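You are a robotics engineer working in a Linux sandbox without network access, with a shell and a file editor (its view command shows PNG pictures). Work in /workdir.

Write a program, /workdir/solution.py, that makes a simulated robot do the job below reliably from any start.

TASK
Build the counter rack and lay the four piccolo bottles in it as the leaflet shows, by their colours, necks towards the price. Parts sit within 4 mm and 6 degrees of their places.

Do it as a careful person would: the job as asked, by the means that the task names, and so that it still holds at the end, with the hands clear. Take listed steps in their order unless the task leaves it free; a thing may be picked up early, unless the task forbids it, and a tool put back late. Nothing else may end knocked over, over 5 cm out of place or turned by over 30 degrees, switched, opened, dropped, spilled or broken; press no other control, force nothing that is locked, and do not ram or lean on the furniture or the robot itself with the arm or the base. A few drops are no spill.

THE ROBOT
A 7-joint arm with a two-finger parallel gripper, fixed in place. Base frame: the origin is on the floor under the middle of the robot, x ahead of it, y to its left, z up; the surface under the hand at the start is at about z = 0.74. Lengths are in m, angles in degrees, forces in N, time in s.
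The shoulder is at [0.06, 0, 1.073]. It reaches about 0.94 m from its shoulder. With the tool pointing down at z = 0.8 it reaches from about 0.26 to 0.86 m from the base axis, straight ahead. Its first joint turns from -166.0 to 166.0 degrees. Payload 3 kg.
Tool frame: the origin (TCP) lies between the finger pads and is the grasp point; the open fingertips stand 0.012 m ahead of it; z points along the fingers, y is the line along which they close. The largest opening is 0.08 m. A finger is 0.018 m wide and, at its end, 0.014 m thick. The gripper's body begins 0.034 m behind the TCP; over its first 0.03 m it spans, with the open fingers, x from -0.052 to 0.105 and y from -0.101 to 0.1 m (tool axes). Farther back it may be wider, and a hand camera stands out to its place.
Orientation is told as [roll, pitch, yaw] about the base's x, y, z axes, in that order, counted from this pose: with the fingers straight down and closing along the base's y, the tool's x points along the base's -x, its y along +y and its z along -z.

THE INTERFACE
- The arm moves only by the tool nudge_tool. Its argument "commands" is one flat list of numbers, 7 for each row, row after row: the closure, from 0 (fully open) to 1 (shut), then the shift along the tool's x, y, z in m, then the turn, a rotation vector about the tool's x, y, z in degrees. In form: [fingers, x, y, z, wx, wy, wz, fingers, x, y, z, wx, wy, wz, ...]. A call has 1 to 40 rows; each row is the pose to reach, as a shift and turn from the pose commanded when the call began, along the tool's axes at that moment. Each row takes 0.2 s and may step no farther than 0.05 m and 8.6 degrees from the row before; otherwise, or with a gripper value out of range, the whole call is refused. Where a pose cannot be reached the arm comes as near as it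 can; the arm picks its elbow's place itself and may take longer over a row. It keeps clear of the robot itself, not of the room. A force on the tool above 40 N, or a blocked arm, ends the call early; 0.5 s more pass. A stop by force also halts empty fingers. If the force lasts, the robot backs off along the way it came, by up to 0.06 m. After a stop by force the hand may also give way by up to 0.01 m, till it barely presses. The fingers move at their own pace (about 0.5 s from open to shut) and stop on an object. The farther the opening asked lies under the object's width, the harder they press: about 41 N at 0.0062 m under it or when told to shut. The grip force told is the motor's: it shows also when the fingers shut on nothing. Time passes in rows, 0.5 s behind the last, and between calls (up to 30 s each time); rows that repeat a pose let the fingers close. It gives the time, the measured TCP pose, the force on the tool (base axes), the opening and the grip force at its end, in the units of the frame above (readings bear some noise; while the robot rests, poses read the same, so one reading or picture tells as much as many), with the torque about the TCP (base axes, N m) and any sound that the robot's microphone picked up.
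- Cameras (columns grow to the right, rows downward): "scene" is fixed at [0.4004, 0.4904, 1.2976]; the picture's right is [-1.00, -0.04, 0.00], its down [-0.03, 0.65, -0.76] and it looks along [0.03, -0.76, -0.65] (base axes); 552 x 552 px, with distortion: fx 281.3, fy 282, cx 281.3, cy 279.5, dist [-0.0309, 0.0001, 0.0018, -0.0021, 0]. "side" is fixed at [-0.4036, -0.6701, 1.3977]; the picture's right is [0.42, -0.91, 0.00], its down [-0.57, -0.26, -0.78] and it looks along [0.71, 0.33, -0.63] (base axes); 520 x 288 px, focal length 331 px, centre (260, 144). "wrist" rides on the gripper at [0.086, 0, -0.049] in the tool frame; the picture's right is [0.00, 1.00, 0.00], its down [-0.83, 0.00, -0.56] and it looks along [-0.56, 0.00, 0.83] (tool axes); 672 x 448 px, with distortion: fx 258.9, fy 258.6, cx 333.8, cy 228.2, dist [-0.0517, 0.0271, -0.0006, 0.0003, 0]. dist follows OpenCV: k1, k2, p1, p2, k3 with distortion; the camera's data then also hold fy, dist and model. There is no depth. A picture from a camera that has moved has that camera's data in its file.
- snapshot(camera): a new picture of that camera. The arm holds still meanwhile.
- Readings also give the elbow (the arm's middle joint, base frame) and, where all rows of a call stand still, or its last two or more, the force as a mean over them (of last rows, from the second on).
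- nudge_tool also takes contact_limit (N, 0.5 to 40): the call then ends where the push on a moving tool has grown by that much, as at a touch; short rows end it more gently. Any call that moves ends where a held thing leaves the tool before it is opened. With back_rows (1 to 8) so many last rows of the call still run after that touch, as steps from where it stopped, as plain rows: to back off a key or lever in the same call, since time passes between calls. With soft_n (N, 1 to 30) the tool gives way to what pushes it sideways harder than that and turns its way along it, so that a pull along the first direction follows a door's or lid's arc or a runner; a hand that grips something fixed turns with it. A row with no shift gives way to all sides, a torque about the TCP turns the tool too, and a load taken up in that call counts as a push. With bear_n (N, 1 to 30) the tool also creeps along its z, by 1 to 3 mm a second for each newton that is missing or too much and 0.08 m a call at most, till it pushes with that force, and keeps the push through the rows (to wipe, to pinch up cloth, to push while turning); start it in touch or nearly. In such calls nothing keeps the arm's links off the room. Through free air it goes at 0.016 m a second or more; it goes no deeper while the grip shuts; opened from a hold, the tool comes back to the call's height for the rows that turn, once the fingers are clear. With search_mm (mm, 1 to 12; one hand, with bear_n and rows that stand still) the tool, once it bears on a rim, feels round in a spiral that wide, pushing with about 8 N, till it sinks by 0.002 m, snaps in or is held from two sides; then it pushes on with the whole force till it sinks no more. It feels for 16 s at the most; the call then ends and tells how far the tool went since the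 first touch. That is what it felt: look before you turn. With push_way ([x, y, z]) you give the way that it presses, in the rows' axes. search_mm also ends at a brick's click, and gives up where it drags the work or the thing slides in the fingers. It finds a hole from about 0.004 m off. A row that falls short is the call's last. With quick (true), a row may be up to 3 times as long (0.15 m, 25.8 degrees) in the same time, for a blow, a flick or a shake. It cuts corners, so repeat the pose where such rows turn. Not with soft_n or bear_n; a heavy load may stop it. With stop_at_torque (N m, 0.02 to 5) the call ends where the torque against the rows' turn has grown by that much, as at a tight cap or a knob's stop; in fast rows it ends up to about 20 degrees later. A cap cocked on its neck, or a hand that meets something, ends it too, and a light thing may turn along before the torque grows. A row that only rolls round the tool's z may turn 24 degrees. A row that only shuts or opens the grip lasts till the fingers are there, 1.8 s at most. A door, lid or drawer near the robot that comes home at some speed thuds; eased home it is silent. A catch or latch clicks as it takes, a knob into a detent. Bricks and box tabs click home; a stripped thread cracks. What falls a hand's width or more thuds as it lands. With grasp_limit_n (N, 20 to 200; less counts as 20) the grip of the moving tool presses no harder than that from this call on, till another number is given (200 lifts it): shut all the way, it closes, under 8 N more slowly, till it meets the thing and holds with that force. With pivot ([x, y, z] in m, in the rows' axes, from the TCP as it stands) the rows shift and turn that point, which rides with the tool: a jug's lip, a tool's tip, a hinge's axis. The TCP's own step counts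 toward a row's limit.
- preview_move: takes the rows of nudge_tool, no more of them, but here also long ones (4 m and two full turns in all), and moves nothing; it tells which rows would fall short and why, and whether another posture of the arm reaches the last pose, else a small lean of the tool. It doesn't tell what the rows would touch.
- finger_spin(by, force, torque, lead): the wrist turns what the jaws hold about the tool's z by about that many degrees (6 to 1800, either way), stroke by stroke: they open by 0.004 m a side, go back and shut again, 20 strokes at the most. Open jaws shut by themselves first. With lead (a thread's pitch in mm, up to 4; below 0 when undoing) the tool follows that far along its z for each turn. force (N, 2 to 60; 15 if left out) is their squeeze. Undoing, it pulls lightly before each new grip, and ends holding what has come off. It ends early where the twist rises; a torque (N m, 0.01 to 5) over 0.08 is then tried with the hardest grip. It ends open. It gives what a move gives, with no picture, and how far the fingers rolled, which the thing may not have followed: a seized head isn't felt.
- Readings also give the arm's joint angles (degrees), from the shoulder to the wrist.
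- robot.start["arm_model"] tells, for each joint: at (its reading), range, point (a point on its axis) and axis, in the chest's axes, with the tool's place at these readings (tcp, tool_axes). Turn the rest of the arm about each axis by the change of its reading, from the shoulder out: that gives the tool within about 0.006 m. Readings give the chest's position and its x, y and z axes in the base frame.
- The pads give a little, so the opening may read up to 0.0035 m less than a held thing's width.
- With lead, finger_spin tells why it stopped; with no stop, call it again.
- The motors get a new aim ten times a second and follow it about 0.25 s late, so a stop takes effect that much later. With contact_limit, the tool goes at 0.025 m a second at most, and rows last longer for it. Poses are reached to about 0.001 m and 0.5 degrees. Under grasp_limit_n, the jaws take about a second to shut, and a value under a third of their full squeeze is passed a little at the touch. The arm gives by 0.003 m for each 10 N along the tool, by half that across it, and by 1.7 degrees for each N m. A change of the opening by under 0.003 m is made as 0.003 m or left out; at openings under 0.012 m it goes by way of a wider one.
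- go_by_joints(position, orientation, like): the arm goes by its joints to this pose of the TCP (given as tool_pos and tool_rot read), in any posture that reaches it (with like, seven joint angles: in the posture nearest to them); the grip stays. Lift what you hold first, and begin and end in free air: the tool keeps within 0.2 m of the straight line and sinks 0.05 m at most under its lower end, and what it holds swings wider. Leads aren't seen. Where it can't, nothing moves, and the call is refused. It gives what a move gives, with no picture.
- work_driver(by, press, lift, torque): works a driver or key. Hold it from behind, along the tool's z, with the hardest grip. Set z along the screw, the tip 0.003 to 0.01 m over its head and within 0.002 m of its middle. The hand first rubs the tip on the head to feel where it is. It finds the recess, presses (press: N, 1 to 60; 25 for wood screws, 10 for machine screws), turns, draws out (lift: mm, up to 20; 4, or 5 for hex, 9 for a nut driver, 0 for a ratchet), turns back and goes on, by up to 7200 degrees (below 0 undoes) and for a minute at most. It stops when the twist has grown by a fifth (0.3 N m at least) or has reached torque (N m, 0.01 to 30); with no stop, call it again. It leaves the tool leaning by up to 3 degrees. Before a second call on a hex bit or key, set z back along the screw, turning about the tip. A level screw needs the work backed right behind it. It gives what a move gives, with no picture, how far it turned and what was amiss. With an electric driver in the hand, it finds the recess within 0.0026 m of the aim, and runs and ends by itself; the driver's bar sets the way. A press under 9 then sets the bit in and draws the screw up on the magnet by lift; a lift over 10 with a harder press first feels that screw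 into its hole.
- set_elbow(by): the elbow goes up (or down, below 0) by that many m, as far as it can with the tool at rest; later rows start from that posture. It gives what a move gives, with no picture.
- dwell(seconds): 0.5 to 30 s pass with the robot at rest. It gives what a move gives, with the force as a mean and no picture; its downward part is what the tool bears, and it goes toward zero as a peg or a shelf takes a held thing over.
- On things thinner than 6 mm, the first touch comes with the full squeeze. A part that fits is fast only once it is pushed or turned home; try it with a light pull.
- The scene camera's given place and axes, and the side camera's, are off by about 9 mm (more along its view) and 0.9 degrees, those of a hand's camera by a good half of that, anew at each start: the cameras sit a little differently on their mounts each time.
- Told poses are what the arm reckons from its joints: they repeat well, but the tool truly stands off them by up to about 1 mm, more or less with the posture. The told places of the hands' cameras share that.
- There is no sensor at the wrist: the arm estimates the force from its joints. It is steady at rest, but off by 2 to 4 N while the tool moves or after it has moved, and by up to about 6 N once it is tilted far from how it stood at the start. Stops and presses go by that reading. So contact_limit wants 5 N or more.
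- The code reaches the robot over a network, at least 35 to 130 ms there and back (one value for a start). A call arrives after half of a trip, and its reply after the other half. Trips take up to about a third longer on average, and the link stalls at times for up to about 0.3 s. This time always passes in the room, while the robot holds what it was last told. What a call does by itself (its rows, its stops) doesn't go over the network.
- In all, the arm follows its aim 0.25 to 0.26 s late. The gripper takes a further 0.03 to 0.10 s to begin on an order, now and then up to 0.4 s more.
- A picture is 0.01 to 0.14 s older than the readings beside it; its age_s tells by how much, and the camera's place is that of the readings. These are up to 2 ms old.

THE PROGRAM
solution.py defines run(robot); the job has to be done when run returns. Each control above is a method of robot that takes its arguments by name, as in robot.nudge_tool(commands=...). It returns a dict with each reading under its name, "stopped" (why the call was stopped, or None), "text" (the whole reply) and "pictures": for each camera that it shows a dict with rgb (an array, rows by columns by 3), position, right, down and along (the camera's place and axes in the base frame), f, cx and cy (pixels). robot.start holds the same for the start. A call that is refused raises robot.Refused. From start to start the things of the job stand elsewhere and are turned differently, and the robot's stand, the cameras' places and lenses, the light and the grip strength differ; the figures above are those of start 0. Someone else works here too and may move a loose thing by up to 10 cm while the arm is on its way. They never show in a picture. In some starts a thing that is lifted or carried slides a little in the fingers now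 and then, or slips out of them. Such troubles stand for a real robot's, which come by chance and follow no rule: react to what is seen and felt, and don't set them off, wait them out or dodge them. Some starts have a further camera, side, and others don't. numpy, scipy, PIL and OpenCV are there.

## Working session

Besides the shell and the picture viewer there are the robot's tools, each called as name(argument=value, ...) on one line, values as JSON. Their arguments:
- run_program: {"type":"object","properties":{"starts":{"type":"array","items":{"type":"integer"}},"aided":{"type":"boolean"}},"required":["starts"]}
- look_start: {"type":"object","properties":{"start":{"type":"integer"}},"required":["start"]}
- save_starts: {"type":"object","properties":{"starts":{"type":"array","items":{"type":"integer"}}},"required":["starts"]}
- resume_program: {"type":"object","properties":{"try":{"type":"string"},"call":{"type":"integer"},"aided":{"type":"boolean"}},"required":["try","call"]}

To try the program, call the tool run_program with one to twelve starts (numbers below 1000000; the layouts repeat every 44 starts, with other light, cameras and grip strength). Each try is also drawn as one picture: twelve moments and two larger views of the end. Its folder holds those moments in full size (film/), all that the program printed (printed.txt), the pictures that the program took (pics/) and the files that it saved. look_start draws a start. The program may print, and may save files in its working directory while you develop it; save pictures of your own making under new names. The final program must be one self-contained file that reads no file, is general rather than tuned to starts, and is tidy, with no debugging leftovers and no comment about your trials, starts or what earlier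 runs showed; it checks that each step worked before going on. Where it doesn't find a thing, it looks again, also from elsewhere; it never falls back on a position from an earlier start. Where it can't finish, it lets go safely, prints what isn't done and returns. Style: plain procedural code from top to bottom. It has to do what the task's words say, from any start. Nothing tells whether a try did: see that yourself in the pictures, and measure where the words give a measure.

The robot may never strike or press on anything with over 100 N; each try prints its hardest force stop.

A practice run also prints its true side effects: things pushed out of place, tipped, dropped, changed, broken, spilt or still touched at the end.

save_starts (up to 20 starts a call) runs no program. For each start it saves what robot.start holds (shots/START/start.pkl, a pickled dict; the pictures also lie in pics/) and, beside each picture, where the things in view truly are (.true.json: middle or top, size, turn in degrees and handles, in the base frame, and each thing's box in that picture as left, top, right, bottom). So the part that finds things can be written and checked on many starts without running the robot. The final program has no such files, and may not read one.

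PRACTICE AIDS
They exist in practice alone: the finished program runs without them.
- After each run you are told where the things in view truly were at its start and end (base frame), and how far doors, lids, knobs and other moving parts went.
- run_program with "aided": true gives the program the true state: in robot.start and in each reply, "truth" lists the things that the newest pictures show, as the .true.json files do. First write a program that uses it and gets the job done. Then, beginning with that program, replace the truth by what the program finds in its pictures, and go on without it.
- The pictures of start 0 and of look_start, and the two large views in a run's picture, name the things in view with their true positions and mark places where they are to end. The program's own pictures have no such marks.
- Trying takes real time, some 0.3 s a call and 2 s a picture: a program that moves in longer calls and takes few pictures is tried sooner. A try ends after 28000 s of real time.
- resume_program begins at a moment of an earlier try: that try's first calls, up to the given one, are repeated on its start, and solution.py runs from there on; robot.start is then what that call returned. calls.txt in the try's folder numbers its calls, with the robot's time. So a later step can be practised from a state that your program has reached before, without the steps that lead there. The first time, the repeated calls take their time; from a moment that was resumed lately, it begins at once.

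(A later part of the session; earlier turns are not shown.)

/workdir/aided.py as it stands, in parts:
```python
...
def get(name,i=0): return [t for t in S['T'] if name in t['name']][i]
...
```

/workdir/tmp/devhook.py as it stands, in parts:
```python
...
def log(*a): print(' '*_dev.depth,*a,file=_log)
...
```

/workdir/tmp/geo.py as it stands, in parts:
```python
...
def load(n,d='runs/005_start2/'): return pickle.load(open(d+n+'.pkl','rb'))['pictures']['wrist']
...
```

```bash
cd /workdir && cat > tmp/ctx.sh <<'EOF'
#!/bin/bash
# ctx.sh run pattern before after [nth]
n=$(grep -n -m${5:-1} -- "$2" $1/log.txt | tail -1 | cut -d: -f1); sed -n "$((n-$3)),$((n+$4))p" $1/log.txt | sed 's/ q \[[^]]*\]//' | cut -c1-${W:-170}; echo
EOF
chmod +x tmp/ctx.sh; export W=330; tmp/ctx.sh runs/012_start49 search_mm 9 6; tmp/ctx.sh runs/012_start49 search_mm 9 6 2;  tmp/ctx.sh runs/012_start53 search_mm 8 1; tmp/ctx.sh runs/012_start53 search_mm 8 1 2;tmp/ctx.sh runs/012_start45 search_mm 8 1; tmp/ctx.sh runs/012_start8 search_mm 8 1; W=120 tmp/ctx.sh runs/012_start54 'calibrate_on_rack False' 9 0
```

```text
    < best_fit post(364.7 500.0 828.7 | -0.1 0.1 -27.3) m-0.07/110  
   < measure_hold True  (-1.2 0.3 17.2 | 178.2 -0.2 -90.0)
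   < best_fit rack(398.4 389.8 739.5 | -0.1 0.4 77.3) m+0.06/688  
   [128] t 178.5 2  [0.3643, 0.4992, 0.8397] [-0.2, -1.2, 62.2] F [-0.9, -0.8, 1.1] w 0.0194  
   [129] t 179.6 2  [0.3639, 0.4983, 0.8398] [-0.7, -1.3, 62.2] F [-1.7, 0.8, 1.4] w 0.0194  
   [130] t 180.6 2  [0.3642, 0.4991, 0.8398] [-0.5, -1.8, 62.2] F [-0.9, -1.0, 1.1] w 0.0194  
  < line_up (364.2 498.8 822.8 | -179.6 1.4 -117.6)  
  > lower_into (364.2 498.8 822.8 | -179.6 1.4 -117.6)
   [131] t 182.0 8 {'contact_limit': 10} [0.3644, 0.499, 0.8344] [0.0, -1.6, 62.7] F [0.4, -0.4, 0.1] w 0.0194 STOP stopped in row 4: the force on the tool changed by as much as was asked; the commanded pose now lies on the row's line, as far along as the tool got 
   [132] t 184.8 10 {'bear_n': 12, 'search_mm': 3, 'push_way': [0.027921638723568877, -1.734723475976807e-18, 0.9996101150403544]} [0.364, 0.4988, 0.824] [-0.2, -1.6, 62.8] F [-0.8, 0.4, 1.9] w 0.0194 STOP stopped in row 10: it sank and bears again, or is held from two sides; the commanded pose is now the measured one 
  < lower_into True cpu0.0 
  [133] t 186.2 3  [0.364, 0.4988, 0.8239] [-0.2, -1.6, 62.8] F [-0.4, 0.3, 1.2] w 0.0361  
  [134] t 187.8 5  [0.3626, 0.4973, 0.8988] [-0.2, -1.6, 62.8] F [-0.3, 0.5, 0.0] w 0.0361  
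  [135] t 189.3 3  [0.3627, 0.4973, 0.8987] [-0.2, -1.6, 62.8] F [-0.4, 0.5, 0.1] w 0.0802  
  TRUTH rack post [0.364, 0.499, 0.807] -4.0 0 22
  [136] pic 31

    < best_fit post(322.2 305.7 826.8 | 0.2 0.7 -42.9) m-0.11/115  
   < measure_hold True  (0.3 0.4 16.8 | 179.1 0.2 -75.0)
   < best_fit rack(400.1 390.6 739.2 | -0.2 -0.3 77.0) m-0.02/728  
   [190] t 256.6 2  [0.3213, 0.306, 0.839] [0.0, -0.9, 62.1] F [0.8, 0.6, 1.5] w 0.019  
   [191] t 257.6 2  [0.3219, 0.3056, 0.8391] [-0.4, -1.5, 62.1] F [-0.9, 1.4, 1.8] w 0.019  
   [192] t 258.7 2  [0.3223, 0.3056, 0.84] [0.1, -1.3, 61.6] F [-1.0, 0.6, 1.4] w 0.019  
  < line_up (322.0 305.5 822.2 | -179.9 1.2 -118.0)  
  > lower_into (322.0 305.5 822.2 | -179.9 1.2 -118.0)
   [193] t 260.1 8 {'contact_limit': 10} [0.3219, 0.3051, 0.8332] [0.1, -1.3, 61.6] F [-0.1, 0.0, 3.6] w 0.019 STOP stopped in row 4: the force on the tool changed by as much as was asked; the commanded pose now lies on the row's line, as far along as the tool got 
   [194] t 278.4 10 {'bear_n': 12, 'search_mm': 3, 'push_way': [0.022687333572781354, -0.0017448791346480978, 0.9997410866280143]} [0.3213, 0.3035, 0.822] [-0.5, -1.9, 62.9] F [3.3, 3.2, 6.7] w 0.019  
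  < lower_into True cpu0.0 
  [195] t 280.2 3  [0.3214, 0.3036, 0.822] [-0.5, -1.8, 62.9] F [1.7, -0.2, 1.9] w 0.0361  
  [196] t 281.9 5  [0.3177, 0.3004, 0.8945] [-0.1, -1.2, 61.9] F [-0.3, 0.1, -0.7] w 0.0361  
  [197] t 283.3 3  [0.3178, 0.3004, 0.8944] [-0.1, -1.2, 61.5] F [-0.6, 0.0, -0.1] w 0.0802  
  TRUTH rack plinth [0.398, 0.387, 0.767] 78.0 0 3
  TRUTH rack post [0.321, 0.301, 0.807] -14.0 0 21

   < measure_hold True  (-0.9 0.3 19.4 | 178.8 0.3 -90.3)
   < best_fit rack(440.7 425.6 739.4 | 0.2 -0.3 -130.0) m+0.03/642  
   [157] t 210.6 2  [0.4196, 0.312, 0.8444] [0.4, -0.9, 49.8] F [0.0, -0.9, 1.8] w 0.0192  
   [158] t 211.6 2  [0.4197, 0.312, 0.8433] [-0.3, -0.8, 49.8] F [-0.1, -0.5, 2.0] w 0.0192  
   [159] t 212.5 2  [0.4198, 0.3118, 0.8433] [0.4, -1.0, 49.8] F [-0.6, -0.2, 1.5] w 0.0192  
  < line_up (419.7 311.7 826.6 | 179.9 0.8 -130.2)  
  > lower_into (419.7 311.7 826.6 | 179.9 0.8 -130.2)
   [160] t 214.2 8 {'contact_limit': 10} [0.4201, 0.3114, 0.8362] [0.2, -0.9, 49.7] F [-0.4, -1.4, 1.3] w 0.0192 STOP stopped in row 6: the force on the tool changed by as much as was asked; the commanded pose now lies on the row's line, as far along as the tool got 
   [161] t 232.0 10 {'bear_n': 12, 'search_mm': 3, 'push_way': [0.015707317311820675, -0.0034902207822212475, 0.9998705408910478]} [0.4212, 0.3117, 0.8245] [0.1, -1.2, 50.6] F [-0.2, 2.0, 6.1] w 0.0192  
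  < lower_into True cpu0.0 

    < best_fit post(335.2 384.9 827.3 | 0.5 -0.1 -55.1) m-0.05/109  
   < measure_hold True  (-0.4 0.1 17.9 | 179.9 0.3 -75.0)
   < best_fit rack(442.5 424.3 739.3 | 0.5 0.3 -129.9) m+0.06/533  
   [188] t 262.7 2  [0.3334, 0.3849, 0.8405] [-0.5, -0.5, 50.2] F [-0.1, -0.8, 0.7] w 0.0192  
   [189] t 263.7 2  [0.3334, 0.3835, 0.84] [-0.5, -0.5, 50.2] F [0.0, -0.5, 1.4] w 0.0192  
  < line_up (333.5 383.9 823.1 | -179.7 0.5 -129.9)  
  > lower_into (333.5 383.9 823.1 | -179.7 0.5 -129.9)
   [190] t 265.0 8 {'contact_limit': 10} [0.3333, 0.384, 0.8352] [-0.5, -0.5, 50.2] F [0.2, -0.6, 1.3] w 0.0192 STOP stopped in row 4: the force on the tool changed by as much as was asked; the commanded pose now lies on the row's line, as far along as the tool got 
   [191] t 282.8 10 {'bear_n': 12, 'search_mm': 3, 'push_way': [0.008726535498373935, 0.008726203218641756, 0.9999238475781954]} [0.3332, 0.3814, 0.823] [-0.1, -0.9, 51.0] F [0.3, 0.4, 9.7] w 0.0192  
  < lower_into True cpu0.0 

   < measure_hold True  (-1.9 0.2 18.1 | 178.0 1.1 -74.7)
   < best_fit rack(376.1 492.1 738.8 | 0.3 0.2 25.9) m+0.08/699  
   [186] t 238.1 2  [0.3113, 0.3936, 0.8407] [0.8, -2.0, 71.5] F [-1.5, -0.2, 0.4] w 0.019  
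   [187] t 239.1 2  [0.3112, 0.3941, 0.8407] [0.8, -2.5, 71.0] F [-1.5, 1.8, 0.5] w 0.019  
   [188] t 240.0 2  [0.3111, 0.3947, 0.841] [0.8, -2.5, 71.1] F [-1.0, 1.5, -0.6] w 0.019  
  < line_up (311.1 394.3 823.8 | 179.1 2.3 -108.8)  
  > lower_into (311.1 394.3 823.8 | 179.1 2.3 -108.8)
   [189] t 241.7 8 {'contact_limit': 10} [0.3112, 0.3941, 0.8339] [1.1, -2.2, 71.5] F [-1.1, 0.4, -0.6] w 0.019 STOP stopped in row 5: the force on the tool changed by as much as was asked; the commanded pose now lies on the row's line, as far along as the tool got 
   [190] t 259.4 10 {'bear_n': 12, 'search_mm': 3, 'push_way': [0.03838780908751995, -0.01918329227993881, 0.9990787643678364]} [0.309, 0.3945, 0.8229] [0.4, -2.2, 72.1] F [6.5, -1.8, 7.0] w 0.019  
  < lower_into True cpu0.0 

   < measure_hold True  (-0.7 0.0 16.5 | -180.0 -0.4 -74.6)
   < best_fit rack(332.6 383.6 739.7 | 0.0 -0.2 174.5) m-0.05/620  
   [208] t 303.4 2  [0.2275, 0.3366, 0.8405] [-0.2, 0.6, 24.9] F [-1.0, -1.2, 2.0] w 0.0191  
   [209] t 304.4 2  [0.2271, 0.3359, 0.8405] [-0.2, 0.1, 24.9] F [1.3, 0.8, 0.8] w 0.0191  
   [210] t 305.4 2  [0.227, 0.3358, 0.8404] [-0.6, 0.4, 24.9] F [2.7, -1.4, -0.4] w 0.0191  
  < line_up (227.3 336.1 823.6 | -179.7 -0.3 -155.0)  
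  > lower_into (227.3 336.1 823.6 | -179.7 -0.3 -155.0)
   [211] t 307.0 8 {'contact_limit': 10} [0.2274, 0.3363, 0.8338] [-0.6, 0.4, 24.9] F [1.1, 0.5, 1.7] w 0.0191 STOP stopped in row 5: the force on the tool changed by as much as was asked; the commanded pose now lies on the row's line, as far along as the tool got 
   [212] t 325.0 10 {'bear_n': 12, 'search_mm': 3, 'push_way': [-0.006981260297961551, 0.01047152892625362, 0.9999208014070906]} [0.2261, 0.3345, 0.822] [-0.3, 0.3, 24.6] F [2.1, -1.9, 11.3] w 0.0191  
  < lower_into True cpu0.0 

  [12] pic 5
  < best_fit rack(367.8 419.7 735.4 | 0.6 0.4 9.1) m+0.22/709  
  < best_fit rack(369.4 422.6 737.7 | 0.9 -0.3 9.1) m+0.16/819  
  < best_fit rack(373.6 414.2 738.0 | 0.4 -0.3 9.3) m+0.20/720  
  < best_fit rack(365.7 415.7 735.9 | -0.4 0.4 9.2) m-0.23/768  
  < best_fit rack(367.8 419.7 735.5 | -0.3 -0.5 -170.9) m-0.00/720  
  < best_fit rack(369.3 422.6 737.5 | -0.6 0.3 -170.8) m-0.03/806  
  < best_fit rack(375.7 414.5 737.2 | -0.2 -1.2 -170.6) m-0.11/742  
  < best_fit rack(370.4 416.4 735.9 | -2.6 -0.4 -170.8) m-0.25/769  
 < calibrate_on_rack False cpu1.1 (array([0., 0., 0., 0., 0., 0.]), '(370.4 421.2 737.0 | 0.3 -0.2 9.2)')
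```

```bash
cd /workdir && W=150 tmp/ctx.sh runs/012_start6 '< pick False' 0 44 | grep -v '\] t '; W=150 tmp/ctx.sh runs/012_start6 'line_up None' 0 50 | grep -v TRUTH
```

```text
 < pick False cpu0.1 
 > survey [0.77 0.26 0.85]
  [124] pic 28
  [126] pic 29
  [128] pic 30
 < survey None cpu6.3 
      post(732.0 303.9 797.7 | 0.2 -0.4 0.0) m+0.15/44
      pink bottle(175.3 541.3 772.3 | 89.3 0.1 46.5) m+0.15/94
      tall rail(621.1 157.3 745.6 | 1.2 0.6 133.4) m+0.14/205
      post(771.0 259.1 801.6 | 0.4 -0.7 0.0) m+0.13/44
      post(811.3 215.3 801.7 | 0.0 -0.5 0.0) m+0.10/44
      low rail(687.4 219.7 745.3 | 0.9 0.0 133.4) m+0.05/181
      green bottle(457.3 437.3 770.0 | 92.2 -0.0 -150.5) m+0.02/121
 < plans [plan 3.1 #2 o0.036 post(771.0 259.1 801.6 | 0.4 -0.7 0.0) m+0.13/44 inhand(0.0 0.0 17.0 | -180.0 0.0 -105.0), plan 3.1 #2 o0.036 post(771.0 
 > pick plan 3.1 #2 o0.036 post(771.0 259.1 801.6 | 0.4 -0.7 0.0) m+0.13/44 inhand(0.0 0.0 17.0 | -180.0 0.0 -105.0)
  [131] pic 31
  < best_fit post(772.5 260.4 799.2 | -0.1 -0.4 -0.2) m+0.03/104  
  [135] pic 32
  < best_fit post(773.7 260.3 797.3 | -0.1 -0.1 -0.2) m-0.13/154  
  [138] pic 33
   < best_fit post(773.9 260.5 832.5 | -0.7 0.2 -69.9) m-0.08/119  
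  < measure_hold True  (-1.6 -0.2 18.9 | 179.0 -0.5 -105.1)
 < pick True cpu0.2 
 > place 2
   [144] pic 34
    < best_fit post(551.9 394.1 851.2 | 0.1 -0.1 -30.0) m-0.12/119  
   < measure_hold True  (-1.5 -0.1 18.9 | 179.0 -0.2 -105.1)
   < best_fit rack(436.2 394.3 739.7 | -0.3 -0.4 -150.0) m+0.11/793  

  < line_up None  
 < place False cpu0.0 
 [319] t 428.5 3  [0.2117, 0.6093, 0.9348] [0.2, 0.6, 136.9] F [-0.7, 1.3, 0.2] w 0.0797  
 > survey [0.21 0.61 0.93]
  [320] t 430.1 5  [0.2113, 0.6089, 1.0849] [0.2, 0.6, 137.0] F [0.0, 0.7, 0.5] w 0.0797  
  [321] t 432.9 11  [0.2256, 0.6487, 1.0839] [-0.1, 20.2, 70.9] F [-2.4, 1.5, 0.3] w 0.0797  
  [322] pic 71
 < survey None cpu1.1 
      green bottle(205.4 555.2 771.7 | 90.9 -0.0 39.4) m+0.20/97
 < plans [plan 6.5 #9 o0.061 green bottle(205.4 555.2 771.7 | 90.9 -0.0 39.4) m+0.20/97 inhand(20.0 0.0 0.0 | -90.0 0.0 -90.0), plan 7.2 #9 o0.061 gre
 > pick plan 6.5 #9 o0.061 green bottle(205.4 555.2 771.7 | 90.9 -0.0 39.4) m+0.20/97 inhand(20.0 0.0 0.0 | -90.0 0.0 -90.0)
  [323] t 436.7 10  [0.1934, 0.5709, 0.8731] [-0.2, -1.2, 129.2] F [-0.9, 0.5, 1.2] w 0.0797  
  [324] t 437.7 2  [0.1933, 0.5699, 0.8473] [0.2, -0.6, 129.2] F [-2.4, 1.4, -0.3] w 0.0797  
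  [325] pic 72
  < best_fit green bottle(205.5 556.0 772.8 | 90.8 -0.1 39.9) m-0.02/182  
  [326] t 439.0 3  [0.1933, 0.5698, 0.8473] [0.2, -0.6, 129.2] F [-2.6, 1.4, -0.1] w 0.0607  
  [327] t 440.0 2  [0.1932, 0.5713, 0.8136] [-0.1, -1.1, 130.2] F [0.1, 1.4, 1.1] w 0.0607  
  [328] t 440.9 2  [0.1929, 0.5704, 0.8124] [-0.1, -0.5, 129.7] F [0.3, 0.6, 1.3] w 0.0607  
  [329] t 441.9 2  [0.1929, 0.5703, 0.8135] [-0.1, -0.6, 129.7] F [-0.9, 1.9, 0.7] w 0.0607  
  [330] t 444.5 10 {'contact_limit': 12} [0.1922, 0.5718, 0.7732] [0.0, -0.8, 130.1] F [-1.3, 2.3, 1.1] w 0.0607  
  [331] pic 73
  < best_fit green bottle(205.8 555.6 773.5 | 91.3 -0.0 39.6) m-0.13/127  
  [332] t 446.0 3  [0.1923, 0.5718, 0.7732] [0.2, -0.8, 130.1] F [-0.7, 1.1, 1.0] w 0.0516  
  [333] t 447.7 5  [0.193, 0.5727, 0.8124] [0.0, -1.1, 130.2] F [-2.6, -1.5, 8.9] w 0.0 STOP stopped in row 5: the held thing left the tool; the comma
 < pick False cpu0.1 
 [334] t 450.0 3  [0.193, 0.5728, 0.8124] [0.0, -1.1, 130.1] F [-0.6, 0.3, 0.5] w 0.0799  
 > survey [0.19 0.57 0.81]
  [335] t 452.2 8  [0.1925, 0.5728, 1.0805] [0.0, -1.1, 130.1] F [-0.8, 0.6, 0.0] w 0.0799  
  [336] t 454.8 10  [0.2066, 0.6121, 1.0839] [-0.3, 20.1, 71.4] F [0.0, 1.0, 0.8] w 0.0799  
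  [337] pic 74
 < survey None cpu1.2 
      green bottle(206.8 557.8 772.9 | 89.8 -0.1 43.6) m+0.18/93
 < plans [plan 6.5 #9 o0.061 green bottle(206.8 557.8 772.9 | 89.8 -0.1 43.6) m+0.18/93 inhand(20.0 0.0 0.0 | -90.0 0.0 -90.0), plan 7.2 #9 o0.061 gre
 > pick plan 6.5 #9 o0.061 green bottle(206.8 557.8 772.9 | 89.8 -0.1 43.6) m+0.18/93 inhand(20.0 0.0 0.0 | -90.0 0.0 -90.0)
  [338] t 458.7 10  [0.1927, 0.5727, 0.8731] [0.1, 0.2, 133.5] F [-1.0, 1.3, 1.7] w 0.0799  
  [339] t 459.6 2  [0.1924, 0.5731, 0.848] [0.1, 0.2, 133.4] F [-0.7, 1.3, 1.6] w 0.0799  
  [340] pic 75
  < best_fit green bottle(206.9 558.3 774.8 | 90.8 0.2 43.7) m+0.10/184  
  [341] t 461.2 3  [0.1924, 0.5731, 0.848] [0.1, 0.2, 133.4] F [-0.8, 1.3, 1.7] w 0.061  
  [342] t 462.1 2  [0.1936, 0.5718, 0.8153] [0.1, -1.1, 134.0] F [-1.0, 1.4, 1.1] w 0.061  
  [343] t 463.1 2  [0.1927, 0.5728, 0.8153] [-0.4, -0.6, 133.5] F [-0.1, 0.9, 0.7] w 0.061  
  [344] t 464.1 2  [0.1934, 0.572, 0.815] [0.1, -0.6, 133.5] F [-1.2, 1.3, -0.9] w 0.061  
  [345] t 466.5 9 {'contact_limit': 12} [0.1931, 0.5732, 0.7752] [0.1, -1.1, 134.0] F [0.5, 1.5, 0.2] w 0.061  
  [346] pic 76
  < best_fit green bottle(206.5 558.6 775.3 | 91.6 0.2 43.7) m+0.18/126  
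  [347] t 467.9 3  [0.193, 0.573, 0.7752] [0.1, -1.0, 134.0] F [0.3, 0.5, -0.5] w 0.0514  
  [348] t 469.5 5  [0.1934, 0.5729, 0.8101] [0.2, -1.0, 133.9] F [-0.5, 0.9, -4.1] w 0.0514  
  [349] pic 77
   < best_fit green bottle(207.1 558.8 810.3 | 91.6 0.1 43.8) m+0.20/126  
  < measure_hold True  (19.7 -0.1 -0.5 | -89.4 0.1 -89.9)
```

```bash
cd /workdir && ls start0/pics shots/0 shots/0/pics; python - <<'EOF'
import json,glob
d=json.load(open(glob.glob('shots/0/pics/*scene.true.json')[0]))
print(type(d), list(d.keys()) if isinstance(d,dict) else '')
for t in (d if isinstance(d,list) else d.get('things',[])): print({k:v for k,v in t.items() if k not in('box',)})
EOF
grep -n "0\.004" aided.py lib0.py | head; ls tmp/*.png
```

```text
shots/0:
pics
start.pkl

shots/0/pics:
000_scene.json
000_scene.png
000_scene.true.json
000_side.json
000_side.png
000_side.true.json
000_wrist.json
000_wrist.png
000_wrist.true.json

start0/pics:
000_scene.json
000_scene.png
000_side.json
000_side.png
000_wrist.json
000_wrist.png
<class 'dict'> ['time_s', 'things']
{'name': 'rack plinth', 'centre': [0.346, -0.327, 0.767], 'size': [0.244, 0.154, 0.054], 'yaw': 111.0, 'tilt': 0, 'foot_top_z': [0.74, 0.794]}
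{'name': 'rack post', 'centre': [0.233, -0.574, 0.798], 'size': [0.02, 0.02, 0.086], 'yaw': -138.0, 'tilt': 0, 'foot_top_z': [0.755, 0.841]}
{'name': 'rack post', 'centre': [0.189, -0.615, 0.798], 'size': [0.02, 0.02, 0.086], 'yaw': -138.0, 'tilt': 0, 'foot_top_z': [0.755, 0.841]}
{'name': 'rack post', 'centre': [0.144, -0.655, 0.798], 'size': [0.02, 0.02, 0.086], 'yaw': -138.0, 'tilt': 0, 'foot_top_z': [0.755, 0.841]}
{'name': 'rack post', 'centre': [0.1, -0.696, 0.798], 'size': [0.02, 0.02, 0.086], 'yaw': -138.0, 'tilt': 0, 'foot_top_z': [0.755, 0.841]}
{'name': 'low cradle rail', 'centre': [0.106, -0.568, 0.762], 'size': [0.226, 0.026, 0.026], 'yaw': -138.0, 'tilt': 0, 'foot_top_z': [0.749, 0.775]}
{'name': 'tall cradle rail', 'centre': [0.045, -0.502, 0.768], 'size': [0.226, 0.026, 0.038], 'yaw': -138.0, 'tilt': 0, 'foot_top_z': [0.749, 0.787]}
{'name': 'piccolo bottle', 'centre': [0.574, -0.054, 0.775], 'size': [0.052, 0.052, 0.196], 'yaw': -45.0, 'tilt': 90, 'foot_top_z': [0.747, 0.802]}
{'name': 'piccolo bottle', 'centre': [0.522, -0.001, 0.775], 'size': [0.052, 0.052, 0.196], 'yaw': -45.0, 'tilt': 90, 'foot_top_z': [0.747, 0.802]}
{'name': 'piccolo bottle', 'centre': [0.627, -0.106, 0.775], 'size': [0.052, 0.052, 0.196], 'yaw': -45.0, 'tilt': 90, 'foot_top_z': [0.747, 0.802]}
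{'name': 'piccolo bottle', 'centre': [0.679, -0.159, 0.775], 'size': [0.052, 0.052, 0.196], 'yaw': -45.0, 'tilt': 90, 'foot_top_z': [0.747, 0.802]}
{'name': 'parts board', 'centre': [0.598, -0.08, 0.747], 'size': [0.27, 0.32, 0.014], 'yaw': -135.0, 'tilt': 0, 'foot_top_z': [0.74, 0.754]}
aided.py:73:    move(S['p']-Z*(clear+0.004),contact_limit=10,step=0.004); snap('down')
aided.py:80:    return place('bottle',i,x,0.004,z,lambda a,g:feasible(a+90,g),0.062,0.03)
aided.py:89:        pick(n,0,lambda t:Z*0,lambda t:nearer(t['yaw'],t['centre']),0.04,0.004)
tmp/a.png
tmp/b.png
tmp/m0.png
tmp/m12.png
tmp/m18.png
tmp/m6.png
```

View /workdir/start0/pics/000_scene.png

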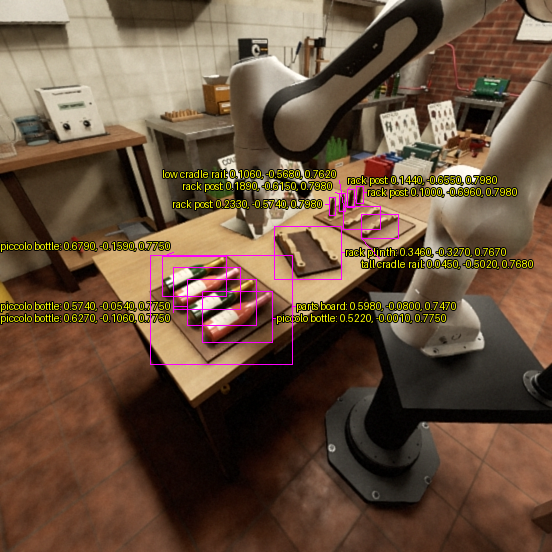

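```bash
cd /workdir && ls pics runs runs/00[1-4]* | head -60; cat start0/pics/000_scene.json | cut -c1-600
```

```text
pics:

runs:
002_start1
004_start2
005_start2
006_start2
007_start0
007_start1
007_start3
007_start4
007_start5
007_start6
007_start7
007_start8
008_start53
008_start54
008_start55
008_start56
008_start57
008_start58
009_start44
009_start47
009_start51
009_start66
009_start72
010_start44
010_start47
010_start51
011_start44
011_start47
011_start51
012_start45
012_start46
012_start48
012_start49
012_start53
012_start54
012_start6
012_start8

runs/002_start1:
pics

runs/004_start2:
b0.pkl
b0.png
b1.pkl
b1.png
bt0.pkl
bt0.png
calls.txt
film
film.png
leaf.pkl
leaf.png
leaf0.pkl
leaf0.png
leaf1.pkl
leaf1.png
{"position": [0.4004, 0.4904, 1.2976], "right": [-0.9993, -0.0384, 0.0], "down": [-0.0251, 0.6536, -0.7564], "along": [0.029, -0.7559, -0.6541], "f": 281.3, "cx": 281.3, "cy": 279.5, "fy": 282.0, "dist": [-0.0309, 0.0001, 0.0018, -0.0021, 0], "model": "radial", "age_s": 0.066}
```

```bash
cd /workdir && ls runs/004_start2 runs/005_start2 | tr '\n' ' '; ls tmp
```

```text
runs/004_start2: b0.pkl b0.png b1.pkl b1.png bt0.pkl bt0.png calls.txt film film.png leaf.pkl leaf.png leaf0.pkl leaf0.png leaf1.pkl leaf1.png leaf2.pkl leaf2.png leaf3.pkl leaf3.png pics pl0.pkl pl0.png pl1.pkl pl1.png pl2.pkl pl2.png printed.txt solution.py  runs/005_start2: calls.txt f0.pkl f0.png f1.pkl f1.png f2.pkl f2.png film film.png p0.pkl p0.png p1.pkl p1.png p10.pkl p10.png p2.pkl p2.png p3.pkl p3.png p4.pkl p4.png p5.pkl p5.png p6.pkl p6.png p7.pkl p7.png p8.pkl p8.png p9.pkl p9.png pics printed.txt q0.pkl q0.png q1.pkl q1.png q2.pkl q2.png q3.pkl q3.png r0.pkl r0.png r1.pkl r1.png r2.pkl r2.png r3.pkl r3.png solution.py t0.pkl t0.png t1.pkl t1.png t2.pkl t2.png t3.pkl t3.png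 t4.pkl t4.png a.png
b.png
ba.npy
ba.py
cand_2629.pk
cand_2630.pk
collect.py
ctx.sh
devhook.py
ev.py
geo.py
h.py
leafs.py
m0.png
m1.py
m12.png
m18.png
m2.py
m3.py
m6.png
mont.py
mount0.npy
mount1.npy
mount2.npy
mount3.npy
mount4.npy
mount5.npy
mount6.npy
mount7.npy
mount8.npy
o1
o2
show.py
sm.sh
t1.py
t10.py
t11.py
t12.py
t2.py
t3.py
t4.py
t5.py
t6.py
t7.py
t8.py
t9.py
tile.py
```

View /workdir/runs/004_start2/leaf.png

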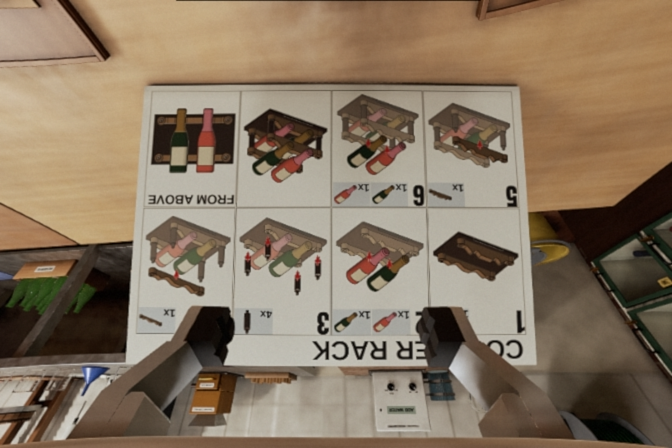

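```bash
cd /workdir && python - <<'EOF'
import cv2,numpy as np,glob
fs=sorted(glob.glob('runs/004_start2/leaf?.png'))+sorted(glob.glob('runs/005_start2/[tqrf]?.png'))
ims=[]
for f in fs:
    im=cv2.resize(cv2.imread(f),None,fx=.3,fy=.3,interpolation=cv2.INTER_AREA); cv2.putText(im,f.split('/')[-1],(3,14),0,.5,(0,255,255),1); ims.append(im)
while len(ims)%5: ims.append(ims[0]*0)
cv2.imwrite('tmp/a.png',np.vstack([np.hstack(ims[i:i+5]) for i in range(0,len(ims),5)]))
EOF
```

```text
(no output)
```

View /workdir/tmp/a.png

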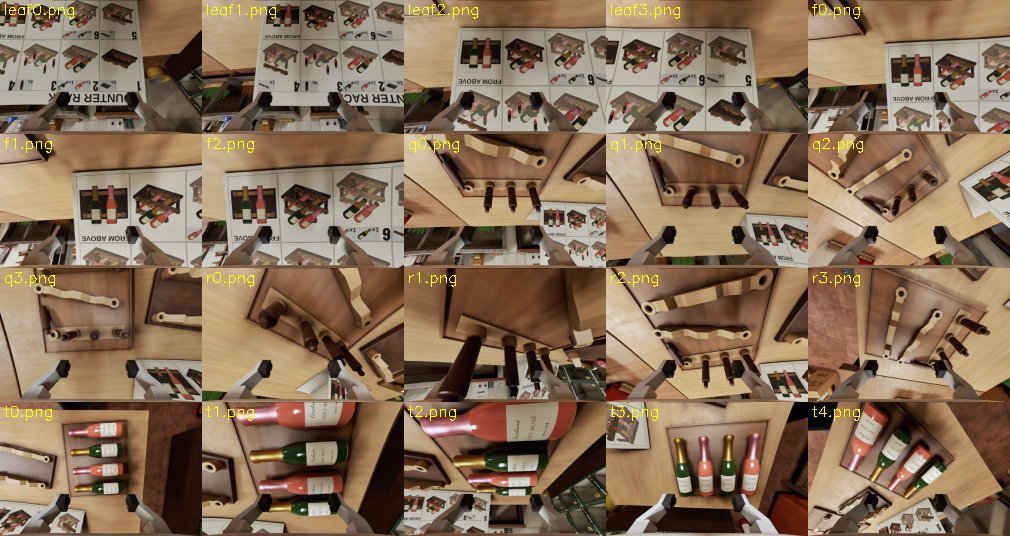

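```bash
cd /workdir && python - <<'EOF'
import cv2,numpy as np,pickle
p=pickle.load(open('runs/005_start2/f1.pkl','rb'))['pictures']['wrist']
K=np.array([[p['f'],0,p['cx']],[0,p['fy'],p['cy']],[0,0,1]])
im=cv2.undistort(p['rgb'][:,:,::-1].copy(),K,p['dist'])
g=im.mean(2); m=(g<95).astype(np.uint8); m[:160]=0; m[300:]=0; m[:,:255]=0; m[:,435:]=0
# plinth edges by sub-pixel thresholds, away from the bottles
def cross(v,lo,hi):
    t=(np.percentile(v,90)+v.min())/2; i=np.flatnonzero(v<t); a,b=i[0],i[-1]
    return lo+a-(t-v[a])/(v[a-1]-v[a]), lo+b+(t-v[b])/(v[b+1]-v[b])
ys,xs=np.nonzero(m); print(xs.min(),xs.max(),ys.min(),ys.max())
x0,x1=xs.min(),xs.max()
L=[(y,*cross(g[y,x0-6:x1+7],x0-6,0)) for y in range(200,265,4)]; L=np.array(L)
T=np.array([(x,*cross(g[168:292,x],168,0)) for x in list(range(x0+8,x0+35,3))+list(range(x1-35,x1-8,3))])
l=np.polyfit(L[:,0],L[:,1],1); r=np.polyfit(L[:,0],L[:,2],1); t=np.polyfit(T[:,0],T[:,1],1); b=np.polyfit(T[:,0],T[:,2],1)
def X(v,h):
    x=v[1]
    for _ in range(5): y=np.polyval(h,x); x=np.polyval(v,y)
    return x,y
src=np.float32([X(l,t),X(r,t),X(r,b),X(l,b)]); print(src)
s=3.5; o=np.array([135,115]); dst=np.float32((np.array([[-122,-77],[122,-77],[122,77],[-122,77]])+o)*s)
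W=cv2.warpPerspective(im,cv2.getPerspectiveTransform(src,dst),(int(270*s),int(230*s)),flags=cv2.INTER_CUBIC)
for y,c in((-94,(255,0,0)),(102,(255,0,0)),(-57,(0,255,255)),(57,(0,255,255))): cv2.line(W,(0,int((y+115)*s)),(2000,int((y+115)*s)),c,1)
cv2.imwrite('tmp/a.png',W)
EOF
```

```text
264 434 160 299
[[264.2382  186.67633]
 [424.14172 179.39265]
 [426.7574  280.94754]
 [268.68127 285.0509 ]]
```

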